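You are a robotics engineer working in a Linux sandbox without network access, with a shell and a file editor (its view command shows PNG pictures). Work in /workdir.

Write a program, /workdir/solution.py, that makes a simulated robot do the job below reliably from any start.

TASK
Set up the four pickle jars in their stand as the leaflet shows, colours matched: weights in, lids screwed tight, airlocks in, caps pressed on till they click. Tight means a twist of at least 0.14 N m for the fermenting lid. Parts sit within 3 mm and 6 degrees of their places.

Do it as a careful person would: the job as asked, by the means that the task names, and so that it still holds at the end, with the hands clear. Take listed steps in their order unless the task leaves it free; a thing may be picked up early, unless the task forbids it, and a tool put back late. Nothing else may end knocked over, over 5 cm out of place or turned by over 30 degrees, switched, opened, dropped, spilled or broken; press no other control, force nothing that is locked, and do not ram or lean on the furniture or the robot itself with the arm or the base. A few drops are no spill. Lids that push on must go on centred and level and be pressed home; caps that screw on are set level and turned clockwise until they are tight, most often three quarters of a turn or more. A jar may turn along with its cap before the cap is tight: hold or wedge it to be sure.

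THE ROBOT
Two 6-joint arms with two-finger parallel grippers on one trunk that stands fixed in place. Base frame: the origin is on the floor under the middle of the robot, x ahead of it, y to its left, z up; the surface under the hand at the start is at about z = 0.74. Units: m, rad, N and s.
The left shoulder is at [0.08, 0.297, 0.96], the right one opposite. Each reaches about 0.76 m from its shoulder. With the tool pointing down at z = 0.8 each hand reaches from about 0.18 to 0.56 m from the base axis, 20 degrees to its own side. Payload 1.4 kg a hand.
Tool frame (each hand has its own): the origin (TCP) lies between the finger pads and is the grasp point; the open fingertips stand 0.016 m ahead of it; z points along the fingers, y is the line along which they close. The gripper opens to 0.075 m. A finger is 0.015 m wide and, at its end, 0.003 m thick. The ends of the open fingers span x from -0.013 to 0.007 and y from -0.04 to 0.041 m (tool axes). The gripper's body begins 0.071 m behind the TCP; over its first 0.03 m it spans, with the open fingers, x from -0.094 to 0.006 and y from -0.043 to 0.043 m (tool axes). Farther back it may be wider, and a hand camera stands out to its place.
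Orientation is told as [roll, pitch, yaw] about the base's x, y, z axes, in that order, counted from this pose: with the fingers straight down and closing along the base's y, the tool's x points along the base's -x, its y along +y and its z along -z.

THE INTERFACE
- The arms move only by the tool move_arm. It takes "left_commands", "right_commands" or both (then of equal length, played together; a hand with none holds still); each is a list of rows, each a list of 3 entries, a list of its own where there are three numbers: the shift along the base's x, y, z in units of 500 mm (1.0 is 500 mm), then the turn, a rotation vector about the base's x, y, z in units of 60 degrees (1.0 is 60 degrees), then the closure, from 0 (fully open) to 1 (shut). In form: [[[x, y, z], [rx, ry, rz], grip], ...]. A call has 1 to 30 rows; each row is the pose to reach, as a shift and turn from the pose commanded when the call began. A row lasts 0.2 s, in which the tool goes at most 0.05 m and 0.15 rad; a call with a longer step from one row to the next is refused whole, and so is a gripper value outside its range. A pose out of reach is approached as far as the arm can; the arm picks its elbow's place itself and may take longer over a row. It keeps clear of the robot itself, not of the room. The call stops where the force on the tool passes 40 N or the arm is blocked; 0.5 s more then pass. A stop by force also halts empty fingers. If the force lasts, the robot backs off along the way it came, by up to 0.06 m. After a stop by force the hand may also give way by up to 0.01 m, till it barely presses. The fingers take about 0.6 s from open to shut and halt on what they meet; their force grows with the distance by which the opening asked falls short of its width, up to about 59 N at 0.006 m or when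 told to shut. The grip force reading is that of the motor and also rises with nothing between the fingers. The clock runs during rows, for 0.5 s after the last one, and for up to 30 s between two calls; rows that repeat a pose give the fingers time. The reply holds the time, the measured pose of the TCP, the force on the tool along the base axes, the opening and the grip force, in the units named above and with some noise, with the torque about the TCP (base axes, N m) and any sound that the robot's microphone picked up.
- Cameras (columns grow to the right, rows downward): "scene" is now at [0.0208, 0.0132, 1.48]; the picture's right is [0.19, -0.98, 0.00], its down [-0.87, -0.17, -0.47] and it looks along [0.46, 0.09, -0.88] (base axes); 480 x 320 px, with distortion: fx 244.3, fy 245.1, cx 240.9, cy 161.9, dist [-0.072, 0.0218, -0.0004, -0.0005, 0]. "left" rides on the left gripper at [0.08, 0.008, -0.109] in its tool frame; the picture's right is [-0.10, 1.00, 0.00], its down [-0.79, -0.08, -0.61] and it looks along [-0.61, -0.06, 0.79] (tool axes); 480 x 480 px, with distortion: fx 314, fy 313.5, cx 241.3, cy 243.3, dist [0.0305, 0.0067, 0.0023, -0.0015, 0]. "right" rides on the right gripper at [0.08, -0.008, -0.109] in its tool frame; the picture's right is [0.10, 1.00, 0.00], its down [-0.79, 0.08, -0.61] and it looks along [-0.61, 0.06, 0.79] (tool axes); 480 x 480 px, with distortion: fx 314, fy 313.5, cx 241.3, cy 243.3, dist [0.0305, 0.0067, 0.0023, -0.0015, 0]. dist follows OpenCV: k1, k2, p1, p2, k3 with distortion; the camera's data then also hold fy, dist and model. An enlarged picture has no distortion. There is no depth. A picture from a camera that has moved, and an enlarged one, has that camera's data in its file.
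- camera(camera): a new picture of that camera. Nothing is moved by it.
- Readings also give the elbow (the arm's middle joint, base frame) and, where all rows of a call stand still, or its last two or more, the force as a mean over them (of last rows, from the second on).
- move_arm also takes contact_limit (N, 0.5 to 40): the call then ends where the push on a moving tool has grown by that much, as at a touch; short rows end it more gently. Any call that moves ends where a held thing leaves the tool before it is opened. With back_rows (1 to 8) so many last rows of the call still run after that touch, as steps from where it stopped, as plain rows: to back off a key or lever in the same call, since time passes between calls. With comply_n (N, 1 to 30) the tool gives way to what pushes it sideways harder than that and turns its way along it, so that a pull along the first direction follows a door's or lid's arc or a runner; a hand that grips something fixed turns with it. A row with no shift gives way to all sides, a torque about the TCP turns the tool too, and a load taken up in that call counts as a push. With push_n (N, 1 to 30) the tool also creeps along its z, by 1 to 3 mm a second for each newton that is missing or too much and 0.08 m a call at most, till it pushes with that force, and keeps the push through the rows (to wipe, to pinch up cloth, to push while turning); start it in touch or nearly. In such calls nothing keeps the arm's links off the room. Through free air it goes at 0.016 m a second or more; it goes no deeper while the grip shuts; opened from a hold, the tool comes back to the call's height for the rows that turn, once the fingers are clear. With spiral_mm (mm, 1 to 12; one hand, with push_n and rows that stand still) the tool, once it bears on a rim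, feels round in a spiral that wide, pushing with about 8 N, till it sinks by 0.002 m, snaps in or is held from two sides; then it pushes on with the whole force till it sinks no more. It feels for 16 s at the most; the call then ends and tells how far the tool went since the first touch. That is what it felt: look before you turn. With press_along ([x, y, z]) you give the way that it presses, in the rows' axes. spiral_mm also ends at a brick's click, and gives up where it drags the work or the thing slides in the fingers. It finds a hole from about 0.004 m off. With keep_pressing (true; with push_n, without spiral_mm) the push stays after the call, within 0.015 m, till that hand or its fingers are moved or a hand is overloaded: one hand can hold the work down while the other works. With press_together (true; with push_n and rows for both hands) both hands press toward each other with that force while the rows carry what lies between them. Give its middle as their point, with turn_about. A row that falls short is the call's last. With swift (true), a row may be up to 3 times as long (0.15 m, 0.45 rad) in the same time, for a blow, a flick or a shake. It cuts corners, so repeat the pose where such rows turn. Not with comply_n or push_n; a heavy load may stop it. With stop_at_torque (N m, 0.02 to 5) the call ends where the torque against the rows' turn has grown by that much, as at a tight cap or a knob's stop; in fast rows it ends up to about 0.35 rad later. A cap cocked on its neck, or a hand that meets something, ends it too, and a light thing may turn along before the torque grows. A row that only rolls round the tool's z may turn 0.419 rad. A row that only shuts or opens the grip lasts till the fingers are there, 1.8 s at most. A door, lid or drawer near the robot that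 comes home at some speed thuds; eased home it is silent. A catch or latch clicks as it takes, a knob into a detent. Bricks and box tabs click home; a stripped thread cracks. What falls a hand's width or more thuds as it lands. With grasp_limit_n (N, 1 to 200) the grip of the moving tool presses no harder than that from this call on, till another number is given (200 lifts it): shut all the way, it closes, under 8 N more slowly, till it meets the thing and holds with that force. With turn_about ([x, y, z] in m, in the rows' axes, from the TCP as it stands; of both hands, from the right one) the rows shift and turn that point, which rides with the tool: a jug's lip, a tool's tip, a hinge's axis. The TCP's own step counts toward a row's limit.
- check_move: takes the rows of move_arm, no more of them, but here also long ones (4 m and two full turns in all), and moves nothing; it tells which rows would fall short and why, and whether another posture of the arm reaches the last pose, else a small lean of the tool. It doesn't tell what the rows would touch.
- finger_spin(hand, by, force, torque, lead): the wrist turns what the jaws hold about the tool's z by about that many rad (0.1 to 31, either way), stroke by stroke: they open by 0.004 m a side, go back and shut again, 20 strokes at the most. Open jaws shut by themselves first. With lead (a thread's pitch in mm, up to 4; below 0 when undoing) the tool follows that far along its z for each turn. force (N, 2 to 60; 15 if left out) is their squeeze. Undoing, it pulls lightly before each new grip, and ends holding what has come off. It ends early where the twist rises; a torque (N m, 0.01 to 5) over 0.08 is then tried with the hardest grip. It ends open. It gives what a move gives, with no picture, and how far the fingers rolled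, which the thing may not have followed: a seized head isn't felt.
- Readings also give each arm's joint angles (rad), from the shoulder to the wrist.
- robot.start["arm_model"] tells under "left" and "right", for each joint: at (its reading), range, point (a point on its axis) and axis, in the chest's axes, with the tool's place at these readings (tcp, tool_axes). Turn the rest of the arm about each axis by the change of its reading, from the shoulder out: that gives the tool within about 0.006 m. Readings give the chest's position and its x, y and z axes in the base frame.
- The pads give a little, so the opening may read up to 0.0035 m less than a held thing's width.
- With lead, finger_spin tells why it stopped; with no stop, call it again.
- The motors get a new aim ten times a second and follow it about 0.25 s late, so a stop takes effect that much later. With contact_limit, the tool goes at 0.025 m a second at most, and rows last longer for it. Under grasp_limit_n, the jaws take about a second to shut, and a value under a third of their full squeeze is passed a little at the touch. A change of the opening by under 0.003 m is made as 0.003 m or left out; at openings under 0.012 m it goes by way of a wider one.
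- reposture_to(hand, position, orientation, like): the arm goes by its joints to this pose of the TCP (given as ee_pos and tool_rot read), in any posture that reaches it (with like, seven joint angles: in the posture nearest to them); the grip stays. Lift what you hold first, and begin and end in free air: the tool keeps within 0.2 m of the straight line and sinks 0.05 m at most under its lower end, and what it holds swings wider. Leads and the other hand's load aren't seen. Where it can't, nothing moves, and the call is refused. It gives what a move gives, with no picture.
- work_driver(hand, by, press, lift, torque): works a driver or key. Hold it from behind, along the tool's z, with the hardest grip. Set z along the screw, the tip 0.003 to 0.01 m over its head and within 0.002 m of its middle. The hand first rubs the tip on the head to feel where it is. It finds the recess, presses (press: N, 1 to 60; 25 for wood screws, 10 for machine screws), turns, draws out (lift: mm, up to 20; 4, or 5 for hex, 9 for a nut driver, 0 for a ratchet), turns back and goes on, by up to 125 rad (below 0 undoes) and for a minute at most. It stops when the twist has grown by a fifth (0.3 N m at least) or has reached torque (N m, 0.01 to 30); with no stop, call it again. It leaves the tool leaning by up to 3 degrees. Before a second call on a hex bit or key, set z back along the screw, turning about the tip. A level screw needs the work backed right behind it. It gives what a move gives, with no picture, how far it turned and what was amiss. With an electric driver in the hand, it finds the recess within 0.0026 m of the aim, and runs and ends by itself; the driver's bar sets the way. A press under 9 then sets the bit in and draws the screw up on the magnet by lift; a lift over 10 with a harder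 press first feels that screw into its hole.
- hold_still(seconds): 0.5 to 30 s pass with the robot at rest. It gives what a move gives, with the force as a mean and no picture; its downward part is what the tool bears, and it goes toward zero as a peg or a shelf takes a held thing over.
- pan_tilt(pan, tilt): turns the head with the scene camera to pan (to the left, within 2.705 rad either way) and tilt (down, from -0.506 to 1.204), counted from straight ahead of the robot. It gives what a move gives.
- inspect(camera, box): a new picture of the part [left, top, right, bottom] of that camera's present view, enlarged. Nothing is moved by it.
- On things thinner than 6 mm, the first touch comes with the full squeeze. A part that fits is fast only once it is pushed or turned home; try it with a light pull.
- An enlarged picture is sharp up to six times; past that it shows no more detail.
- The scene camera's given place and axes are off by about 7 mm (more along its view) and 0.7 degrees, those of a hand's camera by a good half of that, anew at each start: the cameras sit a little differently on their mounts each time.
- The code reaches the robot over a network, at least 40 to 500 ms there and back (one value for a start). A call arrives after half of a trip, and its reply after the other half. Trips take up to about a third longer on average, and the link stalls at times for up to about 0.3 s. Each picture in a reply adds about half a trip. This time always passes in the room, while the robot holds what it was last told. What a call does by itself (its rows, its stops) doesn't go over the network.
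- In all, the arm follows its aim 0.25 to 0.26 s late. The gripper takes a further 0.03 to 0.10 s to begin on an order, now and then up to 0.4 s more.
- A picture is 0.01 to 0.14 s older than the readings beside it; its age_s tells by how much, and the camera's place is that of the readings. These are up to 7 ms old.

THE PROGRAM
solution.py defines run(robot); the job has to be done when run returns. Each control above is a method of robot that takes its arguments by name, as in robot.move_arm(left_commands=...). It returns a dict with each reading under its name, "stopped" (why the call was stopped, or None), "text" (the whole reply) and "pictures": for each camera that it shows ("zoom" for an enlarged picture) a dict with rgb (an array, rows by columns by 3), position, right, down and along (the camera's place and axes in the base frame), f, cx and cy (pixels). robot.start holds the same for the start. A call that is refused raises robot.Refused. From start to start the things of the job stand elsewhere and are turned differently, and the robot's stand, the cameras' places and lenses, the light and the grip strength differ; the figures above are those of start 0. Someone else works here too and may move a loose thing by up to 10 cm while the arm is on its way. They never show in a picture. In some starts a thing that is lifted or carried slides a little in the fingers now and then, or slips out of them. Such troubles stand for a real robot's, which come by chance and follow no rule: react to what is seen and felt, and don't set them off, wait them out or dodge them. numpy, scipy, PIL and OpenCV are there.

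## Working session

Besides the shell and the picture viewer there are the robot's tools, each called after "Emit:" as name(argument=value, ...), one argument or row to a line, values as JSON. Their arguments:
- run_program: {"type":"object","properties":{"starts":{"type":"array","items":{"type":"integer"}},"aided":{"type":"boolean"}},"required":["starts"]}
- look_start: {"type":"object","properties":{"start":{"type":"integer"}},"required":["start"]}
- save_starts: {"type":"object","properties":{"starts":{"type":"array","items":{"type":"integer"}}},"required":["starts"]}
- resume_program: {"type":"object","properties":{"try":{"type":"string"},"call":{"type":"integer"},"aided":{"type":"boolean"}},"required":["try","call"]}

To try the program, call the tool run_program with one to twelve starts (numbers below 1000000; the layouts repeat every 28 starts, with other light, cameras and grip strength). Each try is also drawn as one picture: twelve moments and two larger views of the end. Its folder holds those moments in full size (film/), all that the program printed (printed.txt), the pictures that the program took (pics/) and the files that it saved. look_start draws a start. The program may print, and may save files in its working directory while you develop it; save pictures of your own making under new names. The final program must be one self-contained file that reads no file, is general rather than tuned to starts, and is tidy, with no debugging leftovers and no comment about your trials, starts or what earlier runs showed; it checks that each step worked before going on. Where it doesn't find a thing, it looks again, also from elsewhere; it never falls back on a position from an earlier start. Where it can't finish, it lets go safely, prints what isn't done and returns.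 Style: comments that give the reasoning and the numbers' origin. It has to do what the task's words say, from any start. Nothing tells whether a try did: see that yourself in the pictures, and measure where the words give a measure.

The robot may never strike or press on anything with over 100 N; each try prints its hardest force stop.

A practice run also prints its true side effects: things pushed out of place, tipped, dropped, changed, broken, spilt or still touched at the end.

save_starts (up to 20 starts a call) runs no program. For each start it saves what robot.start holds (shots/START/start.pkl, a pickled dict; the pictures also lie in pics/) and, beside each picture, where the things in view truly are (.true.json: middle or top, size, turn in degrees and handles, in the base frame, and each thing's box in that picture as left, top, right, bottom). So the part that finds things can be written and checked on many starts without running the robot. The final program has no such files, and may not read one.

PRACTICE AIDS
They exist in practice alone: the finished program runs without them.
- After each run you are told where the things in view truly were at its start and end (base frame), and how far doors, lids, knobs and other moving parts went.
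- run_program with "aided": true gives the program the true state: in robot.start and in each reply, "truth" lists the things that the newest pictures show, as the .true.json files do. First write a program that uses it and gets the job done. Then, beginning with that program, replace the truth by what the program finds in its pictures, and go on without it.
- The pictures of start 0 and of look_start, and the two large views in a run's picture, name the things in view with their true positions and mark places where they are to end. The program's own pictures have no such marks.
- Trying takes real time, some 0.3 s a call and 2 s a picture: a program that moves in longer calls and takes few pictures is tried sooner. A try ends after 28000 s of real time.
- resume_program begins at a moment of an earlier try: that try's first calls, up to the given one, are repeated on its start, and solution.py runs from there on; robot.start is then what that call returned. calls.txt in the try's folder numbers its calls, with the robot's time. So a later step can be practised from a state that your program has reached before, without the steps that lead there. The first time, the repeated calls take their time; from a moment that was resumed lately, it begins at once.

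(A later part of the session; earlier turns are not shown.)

```bash
cd /workdir; cat src/f_survey.py
```

```text
# ------------------------------------------------------------------------------------------------
# Looking: finding things that are not yet known, and measuring those that are.
# ------------------------------------------------------------------------------------------------

SEEN = 0.42  # the share of its edges that confirms a known thing
FOUND, KEPT = 0.48, 0.42  # the vote that proves a new one, and the one that keeps it
# For each kind: the height and the radius of the patch of colour that hints at it.
HINT = {"jar": (0.07, 0.02), "lid": (0.016, 0.028), "weight": (0.009, 0.018), "airlock": (0.046, 0.011),
        "cap": (0.013, 0.015)}


def likeness(rgb, paint):
    """From 0 to 1: how near each pixel is to a paint. Hue varies least with the light, so it counts most."""
    hue, strength, value = cv2.split(cv2.cvtColor(rgb.astype(np.float32) + 4, cv2.COLOR_RGB2HSV))
    own_hue, own_strength, own_value = cv2.cvtColor(np.float32([[paint]]) + 4, cv2.COLOR_RGB2HSV)[0, 0]
    off = (np.square(((hue - own_hue + 180) % 360 - 180) / 20 * min(1.0, own_strength / 0.45))
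           + np.square((strength - own_strength) / (0.13 + 0.22 * own_strength)) + np.square(np.log(value / own_value) / 0.4))
    return np.exp(-0.5 * off)


def disc(radius):
    return cv2.getStructuringElement(cv2.MORPH_ELLIPSE, (2 * int(radius) + 1,) * 2)


def largest_patch(mask):
    count, labels, stats, _ = cv2.connectedComponentsWithStats(mask.astype(np.uint8))
    return labels == (1 + np.argmax(stats[1:, cv2.CC_STAT_AREA]) if count > 1 else -1)


def pixels_of(mask):
    return np.argwhere(mask)[:, ::-1]


def patches(picture, paint, radius, where=True):
    """Pixels in the middle of patches of this colour and about this radius, the plainest first."""
    size = radius * picture.f / norm(picture.on_plane(picture.size * [0.5, 0.6], TABLE_Z) - picture.pose.p)
    alike = cv2.GaussianBlur(likeness(picture.rgb, paint) * ((picture.hidden == 0) & where), (0, 0), 0.55 * size)
    peaks = pixels_of((alike > 0.2) & (alike >= cv2.dilate(alike, np.ones((2 * int(size) + 1,) * 2))))
    return peaks[np.argsort(-alike[peaks[:, 1], peaks[:, 0]])]


def lying(point, heading, kind):
    """The pose of a thing on its side, with its middle over point and its top toward heading."""
    R = about(2, heading) @ about(1, np.pi / 2)
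    return Pose(np.r_[point[:2], TABLE_Z + RADIUS[kind]] - R[:, 2] * HEIGHT[kind] / 2, R)


def envelope(kind, margin=0.0):
    """Points round a thing's foot and top, in its own frame."""
    return np.array([[(RADIUS[kind] + margin) * np.cos(a), (RADIUS[kind] + margin) * np.sin(a), z]
                     for a in np.arange(8) * np.pi / 4 for z in (-margin, HEIGHT[kind] + margin)])


def resting(picture, kind, pose):
    """The pose on the table that looks the same in this picture."""
    pixel = picture.project(pose(UP * HEIGHT[kind] / 2))
    if is_lying(pose):
        return lying(picture.on_plane(pixel, TABLE_Z + RADIUS[kind]), np.arctan2(*pose.z[1::-1]), kind)
    return Pose(picture.on_plane(pixel, TABLE_Z + HEIGHT[kind] / 2) - UP * HEIGHT[kind] / 2)


def agreement(picture, kind, colour, pose, others):
    """From 0 to 1: how well the colours within a thing's outline are those expected."""
    corners = picture.project(pose(envelope(kind)))
    pixels = lattice(*np.linspace(corners.min(0), corners.max(0), 24).T, [0])[:, :2]
    pixels = pixels[picture.shows(pixels)]
    if len(pixels) < 40:
        return 0.0
    rays, behind = picture.rays(pixels), picture.backdrop(picture.on_plane(pixels, TABLE_Z))
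    expected = cast(picture.pose.p, rays, [(kind, colour, pose)] + others, behind)[1]
    own = np.abs(expected - cast(picture.pose.p, rays, others, behind)[1]).sum(1) > 1
    off = (picture.sample(pixels[:, None], 0.8)[:, 0] - expected @ OPPONENT.T)[own] / (45, 25, 35)
    return float(np.exp(-0.5 * np.square(off).sum(1)).mean()) if own.any() else 0.0


def covers(picture, kind, pose, other):
    """Whether most of a thing at the other pose would show within the outline of one at this pose."""
    outlines = [cv2.convexHull(picture.project(each(envelope(kind))).astype(np.float32)) for each in (pose, other)]
    return cv2.intersectConvexConvex(*outlines)[0] > 0.6 * cv2.contourArea(outlines[1])


class Block:
    """An obstacle: a rectangle (middle, heading, half sides), widened by radius, solid up to top."""

    def __init__(self, middle, heading, half, top, radius=0.0):
        self.middle, self.heading, self.half = np.array(middle[:2], float), heading, np.array(half, float)
        self.top, self.radius = top, radius

    @classmethod
    def around(cls, points, top):
        middle, sides, angle = cv2.minAreaRect(points[:, :2].astype(np.float32))
        return cls(middle, angle * DEG, np.array(sides) / 2, top)

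    def outside(self, points):
        """How far the points lie outside it, seen from above; negative within."""
        over = np.abs((np.asarray(points)[..., :2] - self.middle) @ about(2, self.heading)[:2, :2]) - self.half
        return np.linalg.norm(np.maximum(over, 0), axis=-1) + np.minimum(over.max(-1), 0) - self.radius


def block_of(thing):
    pose = thing.pose
    if thing.kind == "stand":
        return Block(pose((STAND_LOW + STAND_HIGH) / 2), np.arctan2(*pose.R[1::-1, 0]), (STAND_HIGH - STAND_LOW)[:2] / 2,
                     TABLE_Z + STAND_HIGH[2])
    height, radius = HEIGHT[thing.kind], RADIUS[thing.kind]
    if is_lying(pose):
        return Block(thing.middle, np.arctan2(*pose.z[1::-1]), (height / 2, radius), thing.middle[2] + radius)
    return Block(thing.middle, 0, (0, 0), pose.p[2] + height, radius)


class World:
    def __init__(self, robot, arm_type):
        self.robot, self.belief = robot, Belief()
        self.arms = {hand: arm_type(self, hand, robot.start) for hand in SIDE}
        self.stand = Thing(self.belief, "stand")
        self.things = [self.stand] + [Thing(self.belief, kind, colour if kind in ("jar", "lid") else None)
                                      for kind in HEIGHT for colour in COLOURS]
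        self.head = self.leaflet = self.rack = None
        self.table = Block((0.6, 0), 0, (0.35, 0.7), TABLE_Z)  # a first guess, until it is seen

    def known(self, kind=None):
        return [thing for thing in self.things if thing.local is not None and kind in (None, thing.kind)]

    def parts(self):
        return [thing for thing in self.known() if thing is not self.stand]

    def seated(self, kind, colour):
        return self.stand if kind == "stand" else next((thing for thing in self.known(kind) if thing.seat == colour), None)

    def stack(self, colour):
        return [thing for thing in self.known() if thing.seat == colour]

    def read(self, reading):
        for arm in self.arms.values():
            arm.read(reading)

    def scene(self, without=None):
        return [(thing.kind, thing.colour, thing.pose) for thing in self.known() if thing is not without]

    def enlarge(self, camera, box):
        return self.robot.inspect(camera=camera.hand, box=box)["pictures"]["zoom"]

    def prepare(self, data, camera):
        """Mark where the robot hides the view, and even out the light by the table's colour."""
        picture = Picture(data)
        picture.pose, picture.backdrop = camera.view()[0], self.backdrop
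        hulls = [hull for arm in self.arms.values() for hull in arm.hulls(arm is not camera)]
        for hull in hulls + [PLATE] * (camera is self.head):
            picture.hide(hull)
        grid = lattice(np.arange(8, picture.size[0], 12), np.arange(8, picture.size[1], 12), [0])[:, :2].astype(int)
        grid = grid[picture.shows(grid) & (self.table.outside(picture.on_plane(grid, TABLE_Z)) < -0.02)]
        colours = picture.rgb[grid[:, 1], grid[:, 0]].astype(float)
        colours = colours[(colours[:, 2] > 1.12 * colours[:, 0]) & (colours[:, 2] > colours[:, 1])]
        if len(colours) > 60:  # the table's sheen shifts its colour, so only half of a cast is taken out
            gain = np.log(PAINT["table"] / np.median(colours, axis=0))
            camera.gain = np.exp(np.clip((gain + gain.mean()) / 2, -0.6, 0.9))
        # Burnt-out white has to stay white, so the curve bends at the middle.
        curve = np.dstack([np.interp(np.arange(256), (0, 150 / max(gain, 1), 255), (0, 150 * min(gain, 1), 255))
                           for gain in camera.gain])
        picture.rgb = cv2.LUT(picture.rgb, curve.astype(np.uint8))
        return picture

    def backdrop(self, points):
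        """The colour seen toward these points of the table's plane: the table's, or that of leaflet and walls."""
        pale = self.table.outside(points) > 0
        if self.leaflet:
            pale |= self.leaflet.outside(points) < -0.005
        return np.where(pale[:, None], np.array(PAINT["wall"], float), PAINT["table"])

    def through_hand(self, arm):
        picture = self.prepare(self.enlarge(arm, [0, 0, 480, 480]), arm)
        arm.calibrate_mount(picture)
        return picture

    def through_head(self, point, zoom):
        return self.prepare(self.enlarge(self.head, self.head.box(point, zoom)), self.head)

    def panorama(self):
        """The table in six enlarged pictures, joined into one."""
        head = self.head
        f, centre, size = 2.9 * head.f, np.array([800.0, 340.0]), (1600, 690)
        joined, filled = np.zeros(size[::-1] + (3,), np.uint8), np.zeros(size[::-1], bool)
        for left, top in itertools.product((8, 162, 316), (58, 166)):
            data = self.enlarge(head, [left, top, left + 162, top + 110])
            tile = self.prepare(data, head)
            move = np.c_[f / tile.f * np.eye(2), centre - f / tile.f * tile.centre]
            tile = cv2.warpAffine(np.dstack([tile.rgb, 255 - 255 * tile.hidden]), move, size)
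            whole = tile[..., 3] == 255
            joined[whole], filled = tile[whole, :3], filled | whole
        picture = Picture(dict(data, rgb=joined, f=f, cx=centre[0], cy=centre[1]))
        picture.pose, picture.backdrop, picture.hidden[~filled] = head.pose, self.backdrop, 1
        return picture

    def measure(self, picture, camera, thing):
        """Fit a known thing and learn from it. True if seen, False if surely not there, else None."""
        eye, eye_slopes = camera.view()
        picture.pose = eye
        pose, slopes = thing.frame()
        distance = (thing.middle - eye.p) @ eye.z
        slopes = slopes - carried(eye_slopes, pose.p - eye.p)
        # No fit is trusted beyond 0.15 mm plus a quarter of a pixel.
        floor = 1.5e-4 + 0.25 * distance / picture.f
        floor = np.diag([floor] * 3 + [floor / (0.15 if thing is self.stand else 0.03)] * 3) ** 2
        expected = slopes @ self.belief.cov @ slopes.T + floor
        prior = 2 * expected + thing.freedom()
        radius = min(70, 2 * np.sqrt(np.trace(prior[:3, :3]) / 2) * picture.f / distance)
        fit = Fit(picture, thing.kind, thing.colour, pose, self.scene(thing), prior, radius)
        trace("   ", camera.hand, thing, fit.count, round(fit.in_view, 2), round(fit.score, 2), np.round(pose.twist_to(fit.pose) * ([1e3] * 3 + [57] * 3), 1))
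        # The wider the search, the better a chance match can be; the stand's straight edges match easily.
        least = np.interp(radius * distance / picture.f, (0.015, 0.04), (0.62, 0.75) if thing is self.stand else (SEEN, 0.65))
        seated = isinstance(thing.parent, Thing)
        if fit.count < 20 or fit.score < least:  # in the stand, glass and neighbours blur a thing's edges
            clear = fit.in_view > 0.7 and fit.count >= 40 and self.unhidden(eye, thing) and not (seated and fit.score > 0.3)
            return False if clear else None
        pull = fit.information @ pose.twist_to(fit.pose) + fit.pull
        jump = np.linalg.solve(np.eye(6) + fit.information @ expected, pull)
        if jump @ expected @ jump > 16:  # more than four sigmas: the thing has shifted, or the fit is wrong
            if seated or (thing.holder and camera is self.head):  # the head sees little of what a hand holds
                return True
            thing.loosen(thing.freedom())
        blunt = np.linalg.inv(np.eye(6) + fit.information @ floor)
        self.belief.update(slopes, blunt @ fit.information, blunt @ pull)
        return True

    def unhidden(self, eye, thing):
        if thing is self.stand:
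            return False
        points = thing.pose(lattice((-0.7, 0.7), (-0.7, 0.7), (0.2, 0.9)) * [RADIUS[thing.kind], RADIUS[thing.kind], HEIGHT[thing.kind]])
        depth = cast(eye.p, unit(points - eye.p), self.scene(thing))[0]
        return np.mean(depth > np.linalg.norm(points - eye.p, axis=1)) > 0.7

    def observe(self, picture, camera, first=(), most=21):
        """Measure the things in view, the given ones first, then the plainest. Returns each one's verdict."""
        def plainness(thing):
            return norm(thing.middle - picture.pose.p) / RADIUS.get(thing.kind, 0.1)

        def in_view(thing):
            margin = -0.6 * picture.f * RADIUS.get(thing.kind, 0.2) / norm(thing.middle - picture.pose.p)
            pixel = picture.project(thing.middle)
            return ((thing.middle - picture.pose.p) @ picture.pose.z > 0.05
                    and (pixel > margin).all() and (pixel < picture.size - margin).all())

        rest = sorted((thing for thing in self.known() if thing not in first), key=plainness)
        chosen = [thing for thing in list(first) + rest if in_view(thing)][:most]
        return {thing: self.measure(picture, camera, thing) for thing in chosen}

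    def align(self, picture, arm):
        """Large corrections are not linear, so a first pass only brings an arm's model near the truth.

        Round things of a colour of their own come first: a wide search can't mistake them."""
        cov, head, poses = self.belief.cov.copy(), self.head.pose, [thing.local for thing in self.things]
        self.observe(picture, arm, self.known("lid") + self.known("jar"), 7)
        self.belief.cov, self.head.pose = cov, head
        for thing, pose in zip(self.things, poses):
            thing.local = pose

    def map_room(self, picture):
        """The table, and the white leaflet that stands on it."""
        top = (likeness(picture.rgb, PAINT["table"]) > 0.55).astype(np.uint8)
        top = largest_patch(cv2.morphologyEx(top, cv2.MORPH_OPEN, disc(3)))
        self.table = Block.around(picture.on_plane(pixels_of(top), TABLE_Z), TABLE_Z)
        paper = ((likeness(picture.rgb, PAINT["white"]) > 0.45) & self.over_table(picture)).astype(np.uint8)
        paper = cv2.morphologyEx(paper, cv2.MORPH_CLOSE, disc(3))
        paper = largest_patch(cv2.morphologyEx(paper, cv2.MORPH_OPEN, np.ones((7, 45))))  # wider than any part
        if paper.sum() > 2000:
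            hull = picture.on_plane(cv2.convexHull(pixels_of(paper))[:, 0], TABLE_Z)
            sides = [(a, b) for a, b in zip(hull, np.roll(hull, 1, 0)) if a[0] + b[0] < 2 * hull[:, 0].max() - 0.08]
            a, b = max(sides, key=lambda side: abs(side[0][1] - side[1][1]))  # its foot
            R = rot(swing(EYE[1], (a - b) * np.sign(a[1] - b[1])))
            foot = (hull - a) @ R
            ends = foot[foot[:, 0] < 0.04, 1]
            self.leaflet = Block(a + R @ [0.1, (ends.min() + ends.max()) / 2, 0], np.arctan2(R[1, 0], R[0, 0]),
                                 (0.105, np.ptp(ends) / 2 + 0.01), TABLE_Z + 0.4)

    def over_table(self, picture):
        return (self.table.outside(picture.floor()) < -0.01) & (picture.hidden == 0)

    def find_rack(self, picture):
        """The low, dark wooden rack is whatever brown on the table no known thing accounts for."""
        red, blue = picture.rgb[..., 0], picture.rgb[..., 2]
        brown = ((red > blue) & (red < 190) & self.over_table(picture)).astype(np.uint8)
        for thing in self.parts():
            cv2.fillConvexPoly(brown, cv2.convexHull(picture.project(thing.pose(envelope(thing.kind, 0.005))).astype(np.int32)), 0)
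        for block in filter(None, [self.leaflet, *map(block_of, self.known("stand"))]):
            brown[block.outside(picture.floor()) < 0.03] = 0
        count, labels, stats, middles = cv2.connectedComponentsWithStats(cv2.morphologyEx(brown, cv2.MORPH_OPEN, disc(4)))
        areas = stats[:, cv2.CC_STAT_AREA] * (np.arange(count) > 0)
        if areas.max() > 600:
            pieces = np.flatnonzero((areas > 250) & (np.abs(middles - middles[np.argmax(areas)]) < (190, 40)).all(1))
            # It measures 0.23 by 0.044 by 0.018 m. Its top and its front show; either end may be hidden.
            self.rack = Block.around(picture.on_plane(pixels_of(np.isin(labels, pieces)), TABLE_Z + 0.009), TABLE_Z + 0.018)
            length = np.argmax(self.rack.half)
            self.rack.half[length] = max(self.rack.half[length], 0.23 - self.rack.half[length])
            self.rack.half[1 - length] = max(0.022, self.rack.half[1 - length] - 0.007)

    def find_stand(self, picture):
        """Two of its labels, patches of their colours at the right distance, give a guess to fit."""
        labels = {colour: picture.on_plane(patches(picture, PAINT[colour], 0.007)[:20], TABLE_Z + STAND_HIGH[2])
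                  for colour in COLOURS}
        guesses, best = [stand.pose for stand in self.known("stand")], None
        for a, b in sorted(itertools.combinations(COLOURS, 2), key=lambda pair: POCKET_X[pair[0]] - POCKET_X[pair[1]]):
            for first, last in itertools.product(labels[a], labels[b]):
                if abs(norm(last - first) / (POCKET_X[b] - POCKET_X[a]) - 1) < 0.15:
                    R = about(2, np.arctan2(*(last - first)[1::-1]))
                    guesses.append(Pose((first + last) / 2 - R @ [(POCKET_X[a] + POCKET_X[b]) / 2, LABEL_Y, STAND_HIGH[2]], R))
            fits = [Fit(picture, "stand", None, guess, self.scene(self.stand), spread(0.02, 0.01, DEG, 0.05), 20) for guess in guesses]
            guesses, best = [], max(filter(None, fits + [best]), key=lambda fit: fit.score, default=None)
            if best and best.score > 0.7:
                break
        trace("stand", best and best.score)
        if best and best.score > FOUND + 0.1 and best.count > 100:
            flat = Pose(picture.on_plane(picture.project(best.pose.p), TABLE_Z), rot(swing(best.pose.z, UP)) @ best.pose.R)
            if self.stand.local is None or norm(self.stand.pose.twist_to(flat) * [1, 1, 0, 0, 0, 0.2]) > 0.012:
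                self.stand.put(flat, sliding("stand", flat, 0.02))

    def hints(self, picture, kind, colour):
        """Points of the table over which a patch of this thing's colour lies."""
        paint = PICKLE[colour] if kind == "jar" else PAINT[colour or {"weight": "clay", "cap": "orange"}.get(kind, "white")]
        height, radius = HINT[kind]
        pale = self.leaflet and kind in ("airlock", "weight")  # these would merge with the paper
        peaks = patches(picture, paint, radius, self.leaflet.outside(picture.floor()) > 0 if pale else True)
        points = picture.on_plane(peaks, TABLE_Z + height)
        free = self.table.outside(points) < -0.005
        if self.leaflet:
            free &= self.leaflet.outside(points) > 0
        if pale:  # before the leaflet only the lower part shows against the table
            cut = self.leaflet.outside(picture.on_plane(peaks, TABLE_Z)) < 0.025
            return np.vstack([points[free], picture.on_plane(peaks[free & cut], TABLE_Z + height / 2)])
        return points[free]

    def taken(self, kind, pose):
        """Whether a thing at this pose would lie within a known one."""
        axis = pose(np.outer((0.1, 0.5, 0.9), UP) * HEIGHT[kind])
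        return any(thing.holder is None and block_of(thing).outside(axis).min() < 0.5 * RADIUS[kind] for thing in self.known())

    def try_hint(self, picture, kind, colour, point):
        """Poses at which a thing near this point fits the picture, upright or on its side."""
        reach = picture.f / norm(point - picture.pose.p)
        guess = Pose(np.r_[point[:2], TABLE_Z])
        fits = [Fit(picture, kind, colour, guess, self.scene(), spread(0.015, 0.003, DEG), 0.018 * reach)]
        if fits[0].score < 0.8 and kind in ("airlock", "jar"):
            point = picture.on_plane(picture.project(point), TABLE_Z + RADIUS[kind])
            guesses = [lying(point, heading, kind) for heading in np.arange(0, 360, 15) * DEG]
            edges = [Edges(picture, kind, colour, guess, [], 24) for guess in guesses]
            scores = np.array([each.search(0.028 * reach)[1] if len(each) > 12 else 0 for each in edges])
            fits += [Fit(picture, kind, colour, guesses[i], self.scene(), spread(0.015, 0.003, DEG, 0.2), 0.028 * reach)
                     for i in np.argsort(-scores)[:2] if scores[i] > 0.35]
        poses = [resting(picture, kind, fit.pose) for fit in fits if fit.score > SEEN and fit.count >= 40]
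        return [pose for pose in poses if self.table.outside(pose.p) < 0 and not self.taken(kind, pose)]

    def vote(self, pictures, kind, colour, pose, others):
        """How well edges and colours bear a pose out, over all pictures that show it apart from its like."""
        total, weights = 0.0, 0.1
        for picture in pictures:
            if any(covers(picture, kind, other, pose) for like, own, other in others if (like, own) == (kind, colour)):
                continue
            radius = 0.005 * picture.f / norm(pose.p - picture.pose.p)
            fit = Fit(picture, kind, colour, pose, others, spread(0.002, 0.001, 0.5 * DEG), radius)
            weight = min(1.0, fit.count / 100)
            if weight:
                total += weight * np.sqrt(fit.score * agreement(picture, kind, colour, fit.pose, others))
                weights += weight
        return total / weights - 0.05 * is_lying(pose)

    def review(self, pictures):
        """Give up loose things that these pictures, taken together, don't bear out."""
        for thing in sorted(self.parts(), key=lambda thing: not is_lying(thing.pose)):
            vote = self.vote(pictures, thing.kind, thing.colour, thing.pose, self.scene(thing))
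            trace("  review", thing, thing.pose.p, round(vote, 2))
            if thing.seat is None and vote < KEPT:
                thing.forget()

    def search(self, pictures):
        """Try the missing things at their hints. Plain ones go first, so that they can't pass for others."""
        for kinds, least in ((("lid", "cap", "weight"), FOUND + 0.08), (("jar", "airlock", "lid", "cap", "weight"), FOUND)):
            for kind, colour in dict.fromkeys((t.kind, t.colour) for kind in kinds for t in self.things if t.kind == kind):
                vacant = [t for t in self.things if (t.kind, t.colour) == (kind, colour) and t.local is None]
                poses = [pose for picture in pictures if vacant for point in self.hints(picture, kind, colour)[:16]
                         if not self.taken(kind, Pose(point)) for pose in self.try_hint(picture, kind, colour, point)]
                votes = [self.vote(pictures, kind, colour, pose, self.scene()) for pose in poses]
                for i in np.argsort(votes)[::-1]:
                    trace("  cand", kind, colour, round(votes[i], 2), least, poses[i].p, is_lying(poses[i]), len(vacant))
                    if (vacant and votes[i] > least and not self.taken(kind, poses[i])
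                            and self.vote(pictures, kind, colour, poses[i], self.scene()) > least):
                        vacant.pop().put(poses[i], sliding(kind, poses[i], 0.004))
```

```bash
cd /workdir; cat src/h_plan.py
```

```text
# ------------------------------------------------------------------------------------------------
# Planning: which hand takes a thing and how, by way of which free places, and along which path.
# ------------------------------------------------------------------------------------------------

# height: of the grip on the thing; depth: from the fingertip back to the grip; width: what is
# gripped; opening: of the fingers round it; force: of the grip (N); load: the thing's weight (N).
Hold = collections.namedtuple("Hold", "height depth width opening force load tilts")
HOLD = {"jar": Hold(0.070, 0.016, 0.056, 0.075, 45, 2.4, range(10, 71, 10)),
        "weight": Hold(0.0185, 0.007, 0.014, 0.032, 20, 0.3, range(10, 56, 5)),
        "lid": Hold(0.0105, 0.008, 0.060, 0.075, 30, 0.1, range(10, 56, 5)),
        "airlock": Hold(0.060, 0.012, 0.030, 0.048, 12, 0.1, range(10, 76, 5)),
        "cap": Hold(0.0095, 0.007, 0.036, 0.052, 15, 0.0, range(10, 56, 5))}
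# The shut fingertips on a flat thing's top.
TOUCH = {kind: Hold(HEIGHT[kind], 0.0, 0.0, 0.0, 0, 0.0, range(10, 56, 5)) for kind in ("weight", "lid", "cap")}
# With the fingers' very ends, and higher up, a hand reaches farther: heights and depths of such grips.
STRETCH = {"jar": [(0.072, 0.012)], "weight": [(0.0195, 0.004)], "lid": [(0.012, 0.004)],
           "airlock": [(0.068, 0.005), (0.07, 0.0)], "cap": [(0.0105, 0.004)]}
HEADINGS = sorted(np.arange(-105, 106, 15) * DEG, key=abs)  # of the lean, from straight away from the shoulder
SIDEWAYS = np.array([0, 10, -10, 20, -20]) * DEG  # about the axis of a thing that lies on its side
NEAR, WIDE = 0.004, 0.015  # m kept from other things: at a grasp, and on the way
STACK_TOP = {"jar": 0.105, "weight": 0.105, "lid": 0.108, "airlock": 0.18, "cap": 0.185}  # in the stand, over the table
LIFT = 0.03  # a thing is first lifted this far, and looked at
REGRASP = 3.0  # the cost of setting a thing down on the way, against that of awkward poses
# The robot itself, with the margin that it keeps: the plate, and the arms' feet on it.
TRUNK = [Block((0.08, 0), 0, (0.095, 0.43), 0.87)] + [Block(yaw_axis(hand), 0, (0, 0), 1.0, 0.07) for hand in SIDE]


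class Room:
    """All that a hand must keep clear of, but for the things that it is working on."""

    def __init__(self, world, without=(), extra=()):
        table = world.table
        corners = table.middle + (lattice((-1, 1), (-1, 1), [0])[:, :2] * table.half) @ about(2, table.heading)[:2, :2].T
        walls = [Block((0.5, np.sort(corners[:, 1])[1] - 1.025), 0, (2, 1), 3.0),
                 Block((np.sort(corners[:, 0])[2] + 1.0, 0), 0, (1, 2), 3.0)]
        self.blocks = [block_of(thing) for thing in world.known() if thing.holder is None and thing not in without]
        self.blocks += [*filter(None, (world.leaflet, world.rack)), *TRUNK, *walls, *extra]
        self.middle, self.half, self.top, self.radius, heading = (
            np.array([getattr(block, name) for block in self.blocks]) for name in ("middle", "half", "top", "radius", "heading"))
        self.cos, self.sin = np.cos(heading), np.sin(heading)

    def distances(self, points):
        x, y = points[:, :1] - self.middle[:, 0], points[:, 1:2] - self.middle[:, 1]
        u, v = np.abs(x * self.cos + y * self.sin) - self.half[:, 0], np.abs(y * self.cos - x * self.sin) - self.half[:, 1]
        flat = np.hypot(np.maximum(u, 0), np.maximum(v, 0)) + np.minimum(np.maximum(u, v), 0) - self.radius
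        over = points[:, 2:] - self.top
        return (np.hypot(np.maximum(flat, 0), np.maximum(over, 0)) + np.minimum(np.maximum(flat, over), 0)).min(1)

    def clearance(self, arm, tool, width, load=np.zeros((0, 3)), slack=0.0):
        """How far the hand, and the points of its load, stay from all else; -1 if out of reach."""
        posture = arm.posture_for(tool, slack)
        if posture is None:
            return -1.0
        links = np.vstack([arm.base(posture.points[2:5]), tool([-0.044, 0, -0.12])])
        bulk = tool(np.vstack([BODY, CAMERA, BRACKET]))
        distances = self.distances(np.vstack([links, bulk, tool(np.vstack([fingers(round(width, 3)), load]))]))
        return min(distances[:4].min() - LINK_RADIUS, distances[4:].min(), bulk[:, 2].min() - TABLE_Z)


@functools.lru_cache(None)
def fingers(width):
    return np.vstack([finger_points(width, side) for side in (1, -1)])


class Grasp:
    """A hand's hold on a round thing. The fingers close square to its axis and lean from it by tilt.
    Only a firm hold is good for fitting; the others just bring a thing to a better place."""

    def __init__(self, arm, kind, tilt, hold, firm=True, roll=0.0):
        self.arm, self.kind, self.tilt, self.hold, self.firm = arm, kind, tilt, hold, firm
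        self.point = np.array([0.004, 0, 0.016]) + hold.depth * np.array([-0.3, 0, -0.95])  # up the finger's middle
        R = leaning(0.0, tilt) @ about(2, roll)
        self.hand = Pose(UP * hold.height - R @ self.point, R)  # the tool in the thing's frame, at heading 0

    def __repr__(self):
        return f"{self.arm.hand} {self.tilt / DEG:.0f}"

    def as_held(self):
        """The same hold, as the thing truly sits in the fingers."""
        held, hand = copy.copy(self), self.arm.held.local.inv()
        held.hand = Pose(R=about(2, np.arctan2(*hand.R[:2, 1]))) @ hand
        return held

    def tool(self, pose, heading):
        return Pose(pose.p, (pose.R if is_lying(pose) else EYE) @ about(2, heading)) @ self.hand

    def rise(self, pose):
        """How far above the grasp the fingertips pass over the thing, with 12 mm to spare."""
        top = RADIUS[self.kind] if is_lying(pose) else HEIGHT[self.kind] - self.hold.height
        return top + self.hold.depth + 0.012

    def best(self, room, pose):
        """The cost and the tool's pose of the best way to have this hold on a thing at pose."""
        offset = pose.p - yaw_axis(self.arm.hand)
        away = np.pi * (self.tilt < 0) if is_lying(pose) else np.arctan2(offset[1], offset[0])
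        best, slack = (np.inf, None), 0.0 if self.firm else 0.03
        for turn in SIDEWAYS if is_lying(pose) else HEADINGS:
            tool = self.tool(pose, away + turn)
            # Least awkward: the wrist right over the grip (at 10 degrees), and little sway in it.
            cost = ((np.arccos(-tool.z[2]) - 10 * DEG) / (50 * DEG)) ** 2 + (turn / (70 * DEG)) ** 2
            cost += 0 if self.firm else 3 - 200 * min(self.hold.depth, 0.005)
            if cost > best[0] or tool(fingers(self.hold.opening))[:, 2].min() < TABLE_Z - 0.001:
                continue
            gap = min(room.clearance(self.arm, tool, self.hold.opening, slack=slack), 0.03)
            if gap > NEAR and room.clearance(self.arm, tool.moved(UP * self.rise(pose)), self.hold.opening, slack=slack) > NEAR:
                cost += (0.007 / gap) ** 2 + min(4.0, (0.4 / (self.arm.posture_for(tool, slack).q[2] - 0.2)) ** 2)
                best = min(best, (cost, tool), key=lambda each: each[0])
        return best

    def sweep(self, room, pose):
        """The widest run of headings, the anticlockwise end first, through which this hold can turn a thing."""
        offset = pose.p - yaw_axis(self.arm.hand)
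        headings = np.arctan2(offset[1], offset[0]) + np.arange(90, -91, -5) * DEG
        free = [room.clearance(self.arm, tool, self.hold.opening, slack=-0.1) > 0.008
                and self.arm.posture_for(tool.moved(UP * (self.rise(pose) + 0.01)), 0.0) is not None
                for tool in (self.tool(pose, heading) for heading in headings)]
        runs = [[heading for heading, _ in run] for ok, run in itertools.groupby(zip(headings, free), lambda each: each[1]) if ok]
        return max(runs, key=len, default=[])


def polar(arm, tool):
    """A tool's pose as distance, bearing and height about the arm's yaw axis, and three angles."""
    offset = tool.p - yaw_axis(arm.hand)
    bearing = np.arctan2(offset[1], offset[0])
    angles = Rotation.from_matrix(about(2, -bearing) @ tool.R @ TOOL_DOWN).as_euler("ZXY")
    return np.r_[norm(offset[:2]), bearing, tool.p[2], angles]


def from_polar(arm, values):
    out, bearing, height, heading, roll, pitch = values
    return Pose(yaw_axis(arm.hand) * [1, 1, 0] + about(2, bearing) @ [out, 0, height],
                about(2, bearing + heading) @ about(0, roll) @ about(1, pitch) @ TOOL_DOWN)


def find_path(room, arm, start, goal, width, load):
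    """Tool poses, a row each: up, round the yaw axis (which keeps a load upright) and down. Or None."""
    def steps(a, b, pace):
        return max(norm(np.r_[b[0] - a[0], (b[1] - a[1]) * max(a[0], b[0]), b[2] - a[2]]) / pace,
                   norm(b[3:] - a[3:] + [b[1] - a[1], 0, 0]) / (3 * pace))

    def clear(a, b, least):
        count = int(steps(a, b, 0.012)) + 2
        return all(room.clearance(arm, from_polar(arm, a + part * (b - a)), width, load, 0.055) > least
                   for part in np.linspace(0, 1, count)[:0:-1])

    def exits(tool, height):
        """Where the tool can rise to. Far out it has to draw in, or to lean more, to get higher."""
        end, least = polar(arm, tool), min(WIDE, max(room.clearance(arm, tool, width, load, 0.055), 0.0) - 0.003)
        overs = (np.r_[max(end[0] - pull, min(end[0], 0.25)), end[1], max(end[2], height), end[3:5], end[5] - lean * DEG]
                 for lean in (0, 10, 20) for pull in (0, 0.015, 0.04, 0.1, 0.2))
        return list(itertools.islice((over for over in overs if clear(end, over, least)), 3))

    for height in min(start.p[2], goal.p[2]) + np.arange(0.01, 0.33, 0.03):
        for over in itertools.product(exits(start, height), exits(goal, height)):
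            if clear(*over, WIDE - 0.0031):
                corners = [polar(arm, start), *over, polar(arm, goal)]
                return [from_polar(arm, a + part * (b - a)) for a, b in zip(corners, corners[1:]) if steps(a, b, 1) > 1e-4
                        for part in eased(steps(a, b, 0.03))]
    return None


# One carry: the tool's pose at each end, where the thing is to be then, and whether that is its place.
Leg = collections.namedtuple("Leg", "cost grasp pick put pose final")


class Planner:
    def __init__(self, world):
        self.world = world
        self.tried = []  # things and grasps since the last step that went well
        self.vetted = {}  # where each thing lay when it was found to stay within reach

    def distrust(self, thing, grasp):
        return sum(other is thing and used.arm is grasp.arm and abs(used.tilt - grasp.tilt) < 8 * DEG for other, used in self.tried)

    def tries(self, thing):
        return sum(other is thing for other, _ in self.tried)

    def grasps(self, kind, hold=None, **options):
        hold = hold or HOLD[kind]
        return [Grasp(arm, kind, tilt * DEG, hold, **options) for arm in self.world.arms.values() for tilt in hold.tilts]

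    def all_grasps(self, thing):
        """The usual holds on a thing, those at full stretch, and any others that its state calls for."""
        kind, usual = thing.kind, HOLD[thing.kind]
        grasps = self.grasps(kind)
        for height, depth in STRETCH[kind]:
            tilts = usual.tilts[-1] + np.array([-5, -2.5, 0, 1.5])
            grasps += self.grasps(kind, usual._replace(height=height, depth=depth, tilts=tuple(tilts)), firm=False)
        if is_lying(thing.pose):  # it is gripped from above, so the lean from its axis is near a right angle
            tilts = tuple(side * tilt for side in (1, -1) for tilt in range(30, 151, 15))
            for height in (usual.height, 0.55 * HEIGHT[kind]):
                grasps += self.grasps(kind, usual._replace(height=height, depth=0.007, tilts=tilts), firm=False)
        if thing.holder:
            thing.holder.grasp = thing.holder.grasp.as_held()
            grasps.append(thing.holder.grasp)
        return grasps

    def choices(self, grasps, room, pose):
        found = {grasp: grasp.best(room, pose) for grasp in grasps}
        return {grasp: each for grasp, each in found.items() if each[1] is not None}

    def starts(self, thing, grasps):
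        """The ways to take a thing, or the one in which it is held."""
        if thing.holder:
            return {thing.holder.grasp: (0.0, thing.holder.tool)}
        found = self.choices(grasps, Room(self.world, [thing]), thing.pose)
        return {grasp: (cost + 0.5 * self.distrust(thing, grasp), tool) for grasp, (cost, tool) in found.items()}

    def cheapest(self, thing, legs):
        """The cheapest of these legs for which there is a way, or None."""
        room = Room(self.world, [thing])
        for leg in sorted(legs, key=lambda leg: leg.cost)[:8]:
            load = (leg.pick.inv() @ thing.pose)(envelope(thing.kind))
            start = leg.pick if thing.holder else leg.pick.moved(UP * LIFT)
            if find_path(room, leg.grasp.arm, start, leg.put.moved(UP * 0.045), leg.grasp.hold.width, load) is not None:
                return leg
        return None

    def later_room(self, thing):
        """The room when this thing's turn comes: the earlier kinds are off the table and in the stand."""
        kinds, world = list(STACK_TOP), self.world
        gone = [other for kind in kinds[:kinds.index(thing.kind) + 1] for other in world.known(kind)]
        stacks = [Block(world.stand.pose([x, 0, 0]), 0, (0, 0), TABLE_Z + top, RADIUS[kind])
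                  for x in POCKET_X.values() for kind, top in list(STACK_TOP.items())[:kinds.index(thing.kind) + 1]]
        return Room(world, gone, stacks)

    def hemmed_in(self, kind):
        """Things of later kinds that could not be taken any more from behind the filled stand."""
        kinds = list(STACK_TOP)
        for thing in (thing for later in kinds[kinds.index(kind) + 1:] for thing in self.world.known(later)):
            if thing.seat is None and norm(self.vetted.get(thing, 0) - thing.pose.p) > 0.01:
                if self.choices(self.all_grasps(thing), self.later_room(thing), thing.pose):
                    self.vetted[thing] = thing.pose.p
                else:
                    yield thing

    def in_the_way(self, thing):
        """Loose neighbours without which a thing could be taken."""
        grasps = self.all_grasps(thing)
        return [other for other in self.world.parts() if other is not thing and other.seat is None
                and norm(other.middle - thing.middle) < 0.25 and self.choices(grasps, Room(self.world, [thing, other]), thing.pose)]

    def rake(self, thing):
        """A flat thing that can't be gripped is drawn, under the shut fingertips, to where it can be.
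        With the camera rolled aside they reach 35 mm farther than a grip."""
        if thing.kind not in TOUCH or thing.holder or is_lying(thing.pose):
            return None
        room, grasps, legs = Room(self.world, [thing]), self.grasps(thing.kind), []
        tips = [grasp for roll in (-90, 0, 90) for grasp in self.grasps(thing.kind, TOUCH[thing.kind], roll=roll * DEG)]
        starts = self.starts(thing, tips)
        for heading in np.arange(90, 271, 30) * DEG:
            shifts = np.outer(np.arange(0.01, 0.13, 0.01), about(2, heading)[:, 0])
            shifts = list(itertools.takewhile(lambda shift: room.distances(thing.pose.p + shift[None]) > RADIUS[thing.kind] + NEAR, shifts))
            # It is drawn 10 mm farther than it has to be, since it may slip.
            enough = next((i + 2 for i, shift in enumerate(shifts[:-1]) if self.choices(grasps, room, thing.pose.moved(shift))), 0)
            for grasp, (cost, tool) in starts.items() if enough else []:
                if all(room.clearance(grasp.arm, tool.moved(shift), 0.0) > NEAR for shift in shifts[:enough]):
                    shift = shifts[enough - 1]
                    legs.append(Leg(cost + 20 * norm(shift), grasp, tool, tool.moved(shift), thing.pose.moved(shift), False))
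        return min(legs, key=lambda leg: leg.cost, default=None)

    def turning(self, lid):
        """A grasp that can turn a seated lid by long strokes, and their headings. Upright, it can push harder."""
        room = Room(self.world, self.world.stack(lid.seat))
        sweeps = {grasp: grasp.sweep(room, Pose(lid.pose.p)) for grasp in self.grasps("lid")}
        merits = {grasp: min(len(sweep), 26) - grasp.tilt / (2 * DEG) - 10 * self.distrust(lid, grasp)
                  for grasp, sweep in sweeps.items() if len(sweep) >= 6}
        if not merits:
            raise NoWay(f"no hand has room to turn the {lid}")
        grasp = max(merits, key=merits.get)
        return grasp, sweeps[grasp]

    def pressing(self, cap):
        """A way to set the shut fingertips on a seated cap, and the tool's pose."""
        found = self.choices(self.grasps("cap", TOUCH["cap"]), Room(self.world, self.world.stack(cap.seat)), cap.pose)
        if not found:
            raise NoWay("no hand has room to press the cap")
        grasp = min(found, key=lambda grasp: found[grasp][0] + 0.5 * self.distrust(cap, grasp))
        return grasp, found[grasp][1]

    def aside(self, thing):
        """A carry to a free place from which the thing can be taken in its turn."""
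        grasps, room, later = self.all_grasps(thing), Room(self.world, [thing]), self.later_room(thing)
        starts, legs = self.starts(thing, grasps), []
        for pose in self.free_places(thing, room) if starts else []:
            rest = min((cost for cost, _ in self.choices(grasps, later, pose).values()), default=None)
            if rest is not None and (thing.holder or norm(pose.p - thing.pose.p) > 0.06):
                legs += [Leg(starts[grasp][0] + cost + rest, grasp, starts[grasp][1], tool, pose, False)
                         for grasp, (cost, tool) in self.choices(starts, room, pose).items()]
        return self.cheapest(thing, legs)

    def free_places(self, thing, room):
        """Poses on bare table, well apart, the roomiest and handiest first."""
        points = lattice(np.arange(0.26, 0.66, 0.015), np.arange(-0.45, 0.46, 0.015), [TABLE_Z])
        size = HEIGHT[thing.kind] / 2 if is_lying(thing.pose) else RADIUS[thing.kind]
        gaps = np.minimum(room.distances(points), -self.world.table.outside(points)) - size
        merit = np.minimum(gaps, 0.06) - 0.1 * np.linalg.norm(points[:, :2] - (0.36, 0), axis=1)
        places = []
        for point in points[[i for i in np.argsort(-merit) if gaps[i] > 0.018]]:
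            if len(places) < 14 and all(norm(point - other) > 0.055 for other in places):
                places.append(point)
        poses = [Pose(point) for point in places]
        if is_lying(thing.pose):
            poses += [lying(point, heading, thing.kind) for point in places[:6] for heading in np.arange(0, 360, 45) * DEG]
        return poses

    def direct(self, starts, ends, goal):
        return [Leg(starts[grasp][0] + cost, grasp, starts[grasp][1], tool, goal, True)
                for grasp, (cost, tool) in ends.items() if grasp in starts]

    def indirect(self, thing, grasps, starts, ends):
        """First legs of the ways that set the thing down once or twice."""
        room = Room(self.world, [thing])
        places = [(pose, self.choices(grasps, room, pose)) for pose in self.free_places(thing, room)]
        onward = {grasp: cost for grasp, (cost, _) in ends.items()}  # with this grasp, what is left to pay
        legs = []
        for _ in range(2):
            later = dict(onward)
            for pose, holds in places:
                rest = REGRASP + min((cost + onward.get(grasp, np.inf) for grasp, (cost, _) in holds.items()), default=np.inf)
                for grasp, (cost, tool) in holds.items():
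                    later[grasp] = min(later.get(grasp, np.inf), cost + rest)
                    if grasp in starts and rest < np.inf:
                        legs.append(Leg(starts[grasp][0] + cost + rest, grasp, starts[grasp][1], tool, pose, False))
            if legs:
                break
            onward = later
        return legs
```

```bash
cd /workdir; ls runs/ | tail -20; ls runs/021* | head -20; cat tr.sh
```

```text
019_start1
019_start4
020_start0
020_start21
020_start23
020_start4
020_start8
020_start9
021_start114
021_start116
021_start119
021_start120
021_start121
021_start123
021_start126
021_start127
021_start132
021_start134
021_start135
021_start139
runs/021_start114:
calls.txt
film
film.png
log.pkl
p0004.jpg
p0005.jpg
p0006.jpg
p0007.jpg
p0008.jpg
p0009.jpg
p0010.jpg
p0012.jpg
p0014.jpg
p0016.jpg
p0018.jpg
p0020.jpg
p0022.jpg
p0025.jpg
p0027.jpg
#!/bin/bash
# tr.sh run from to [pattern]: trace lines of these calls
awk -v a=$2 -v b=$3 '$1+0>=a && $1+0<=b' runs/$1/trace.txt | grep -v " cand " | grep -- "${4:-.}" | tr -s ' ' | cut -c1-${W:-170}
```

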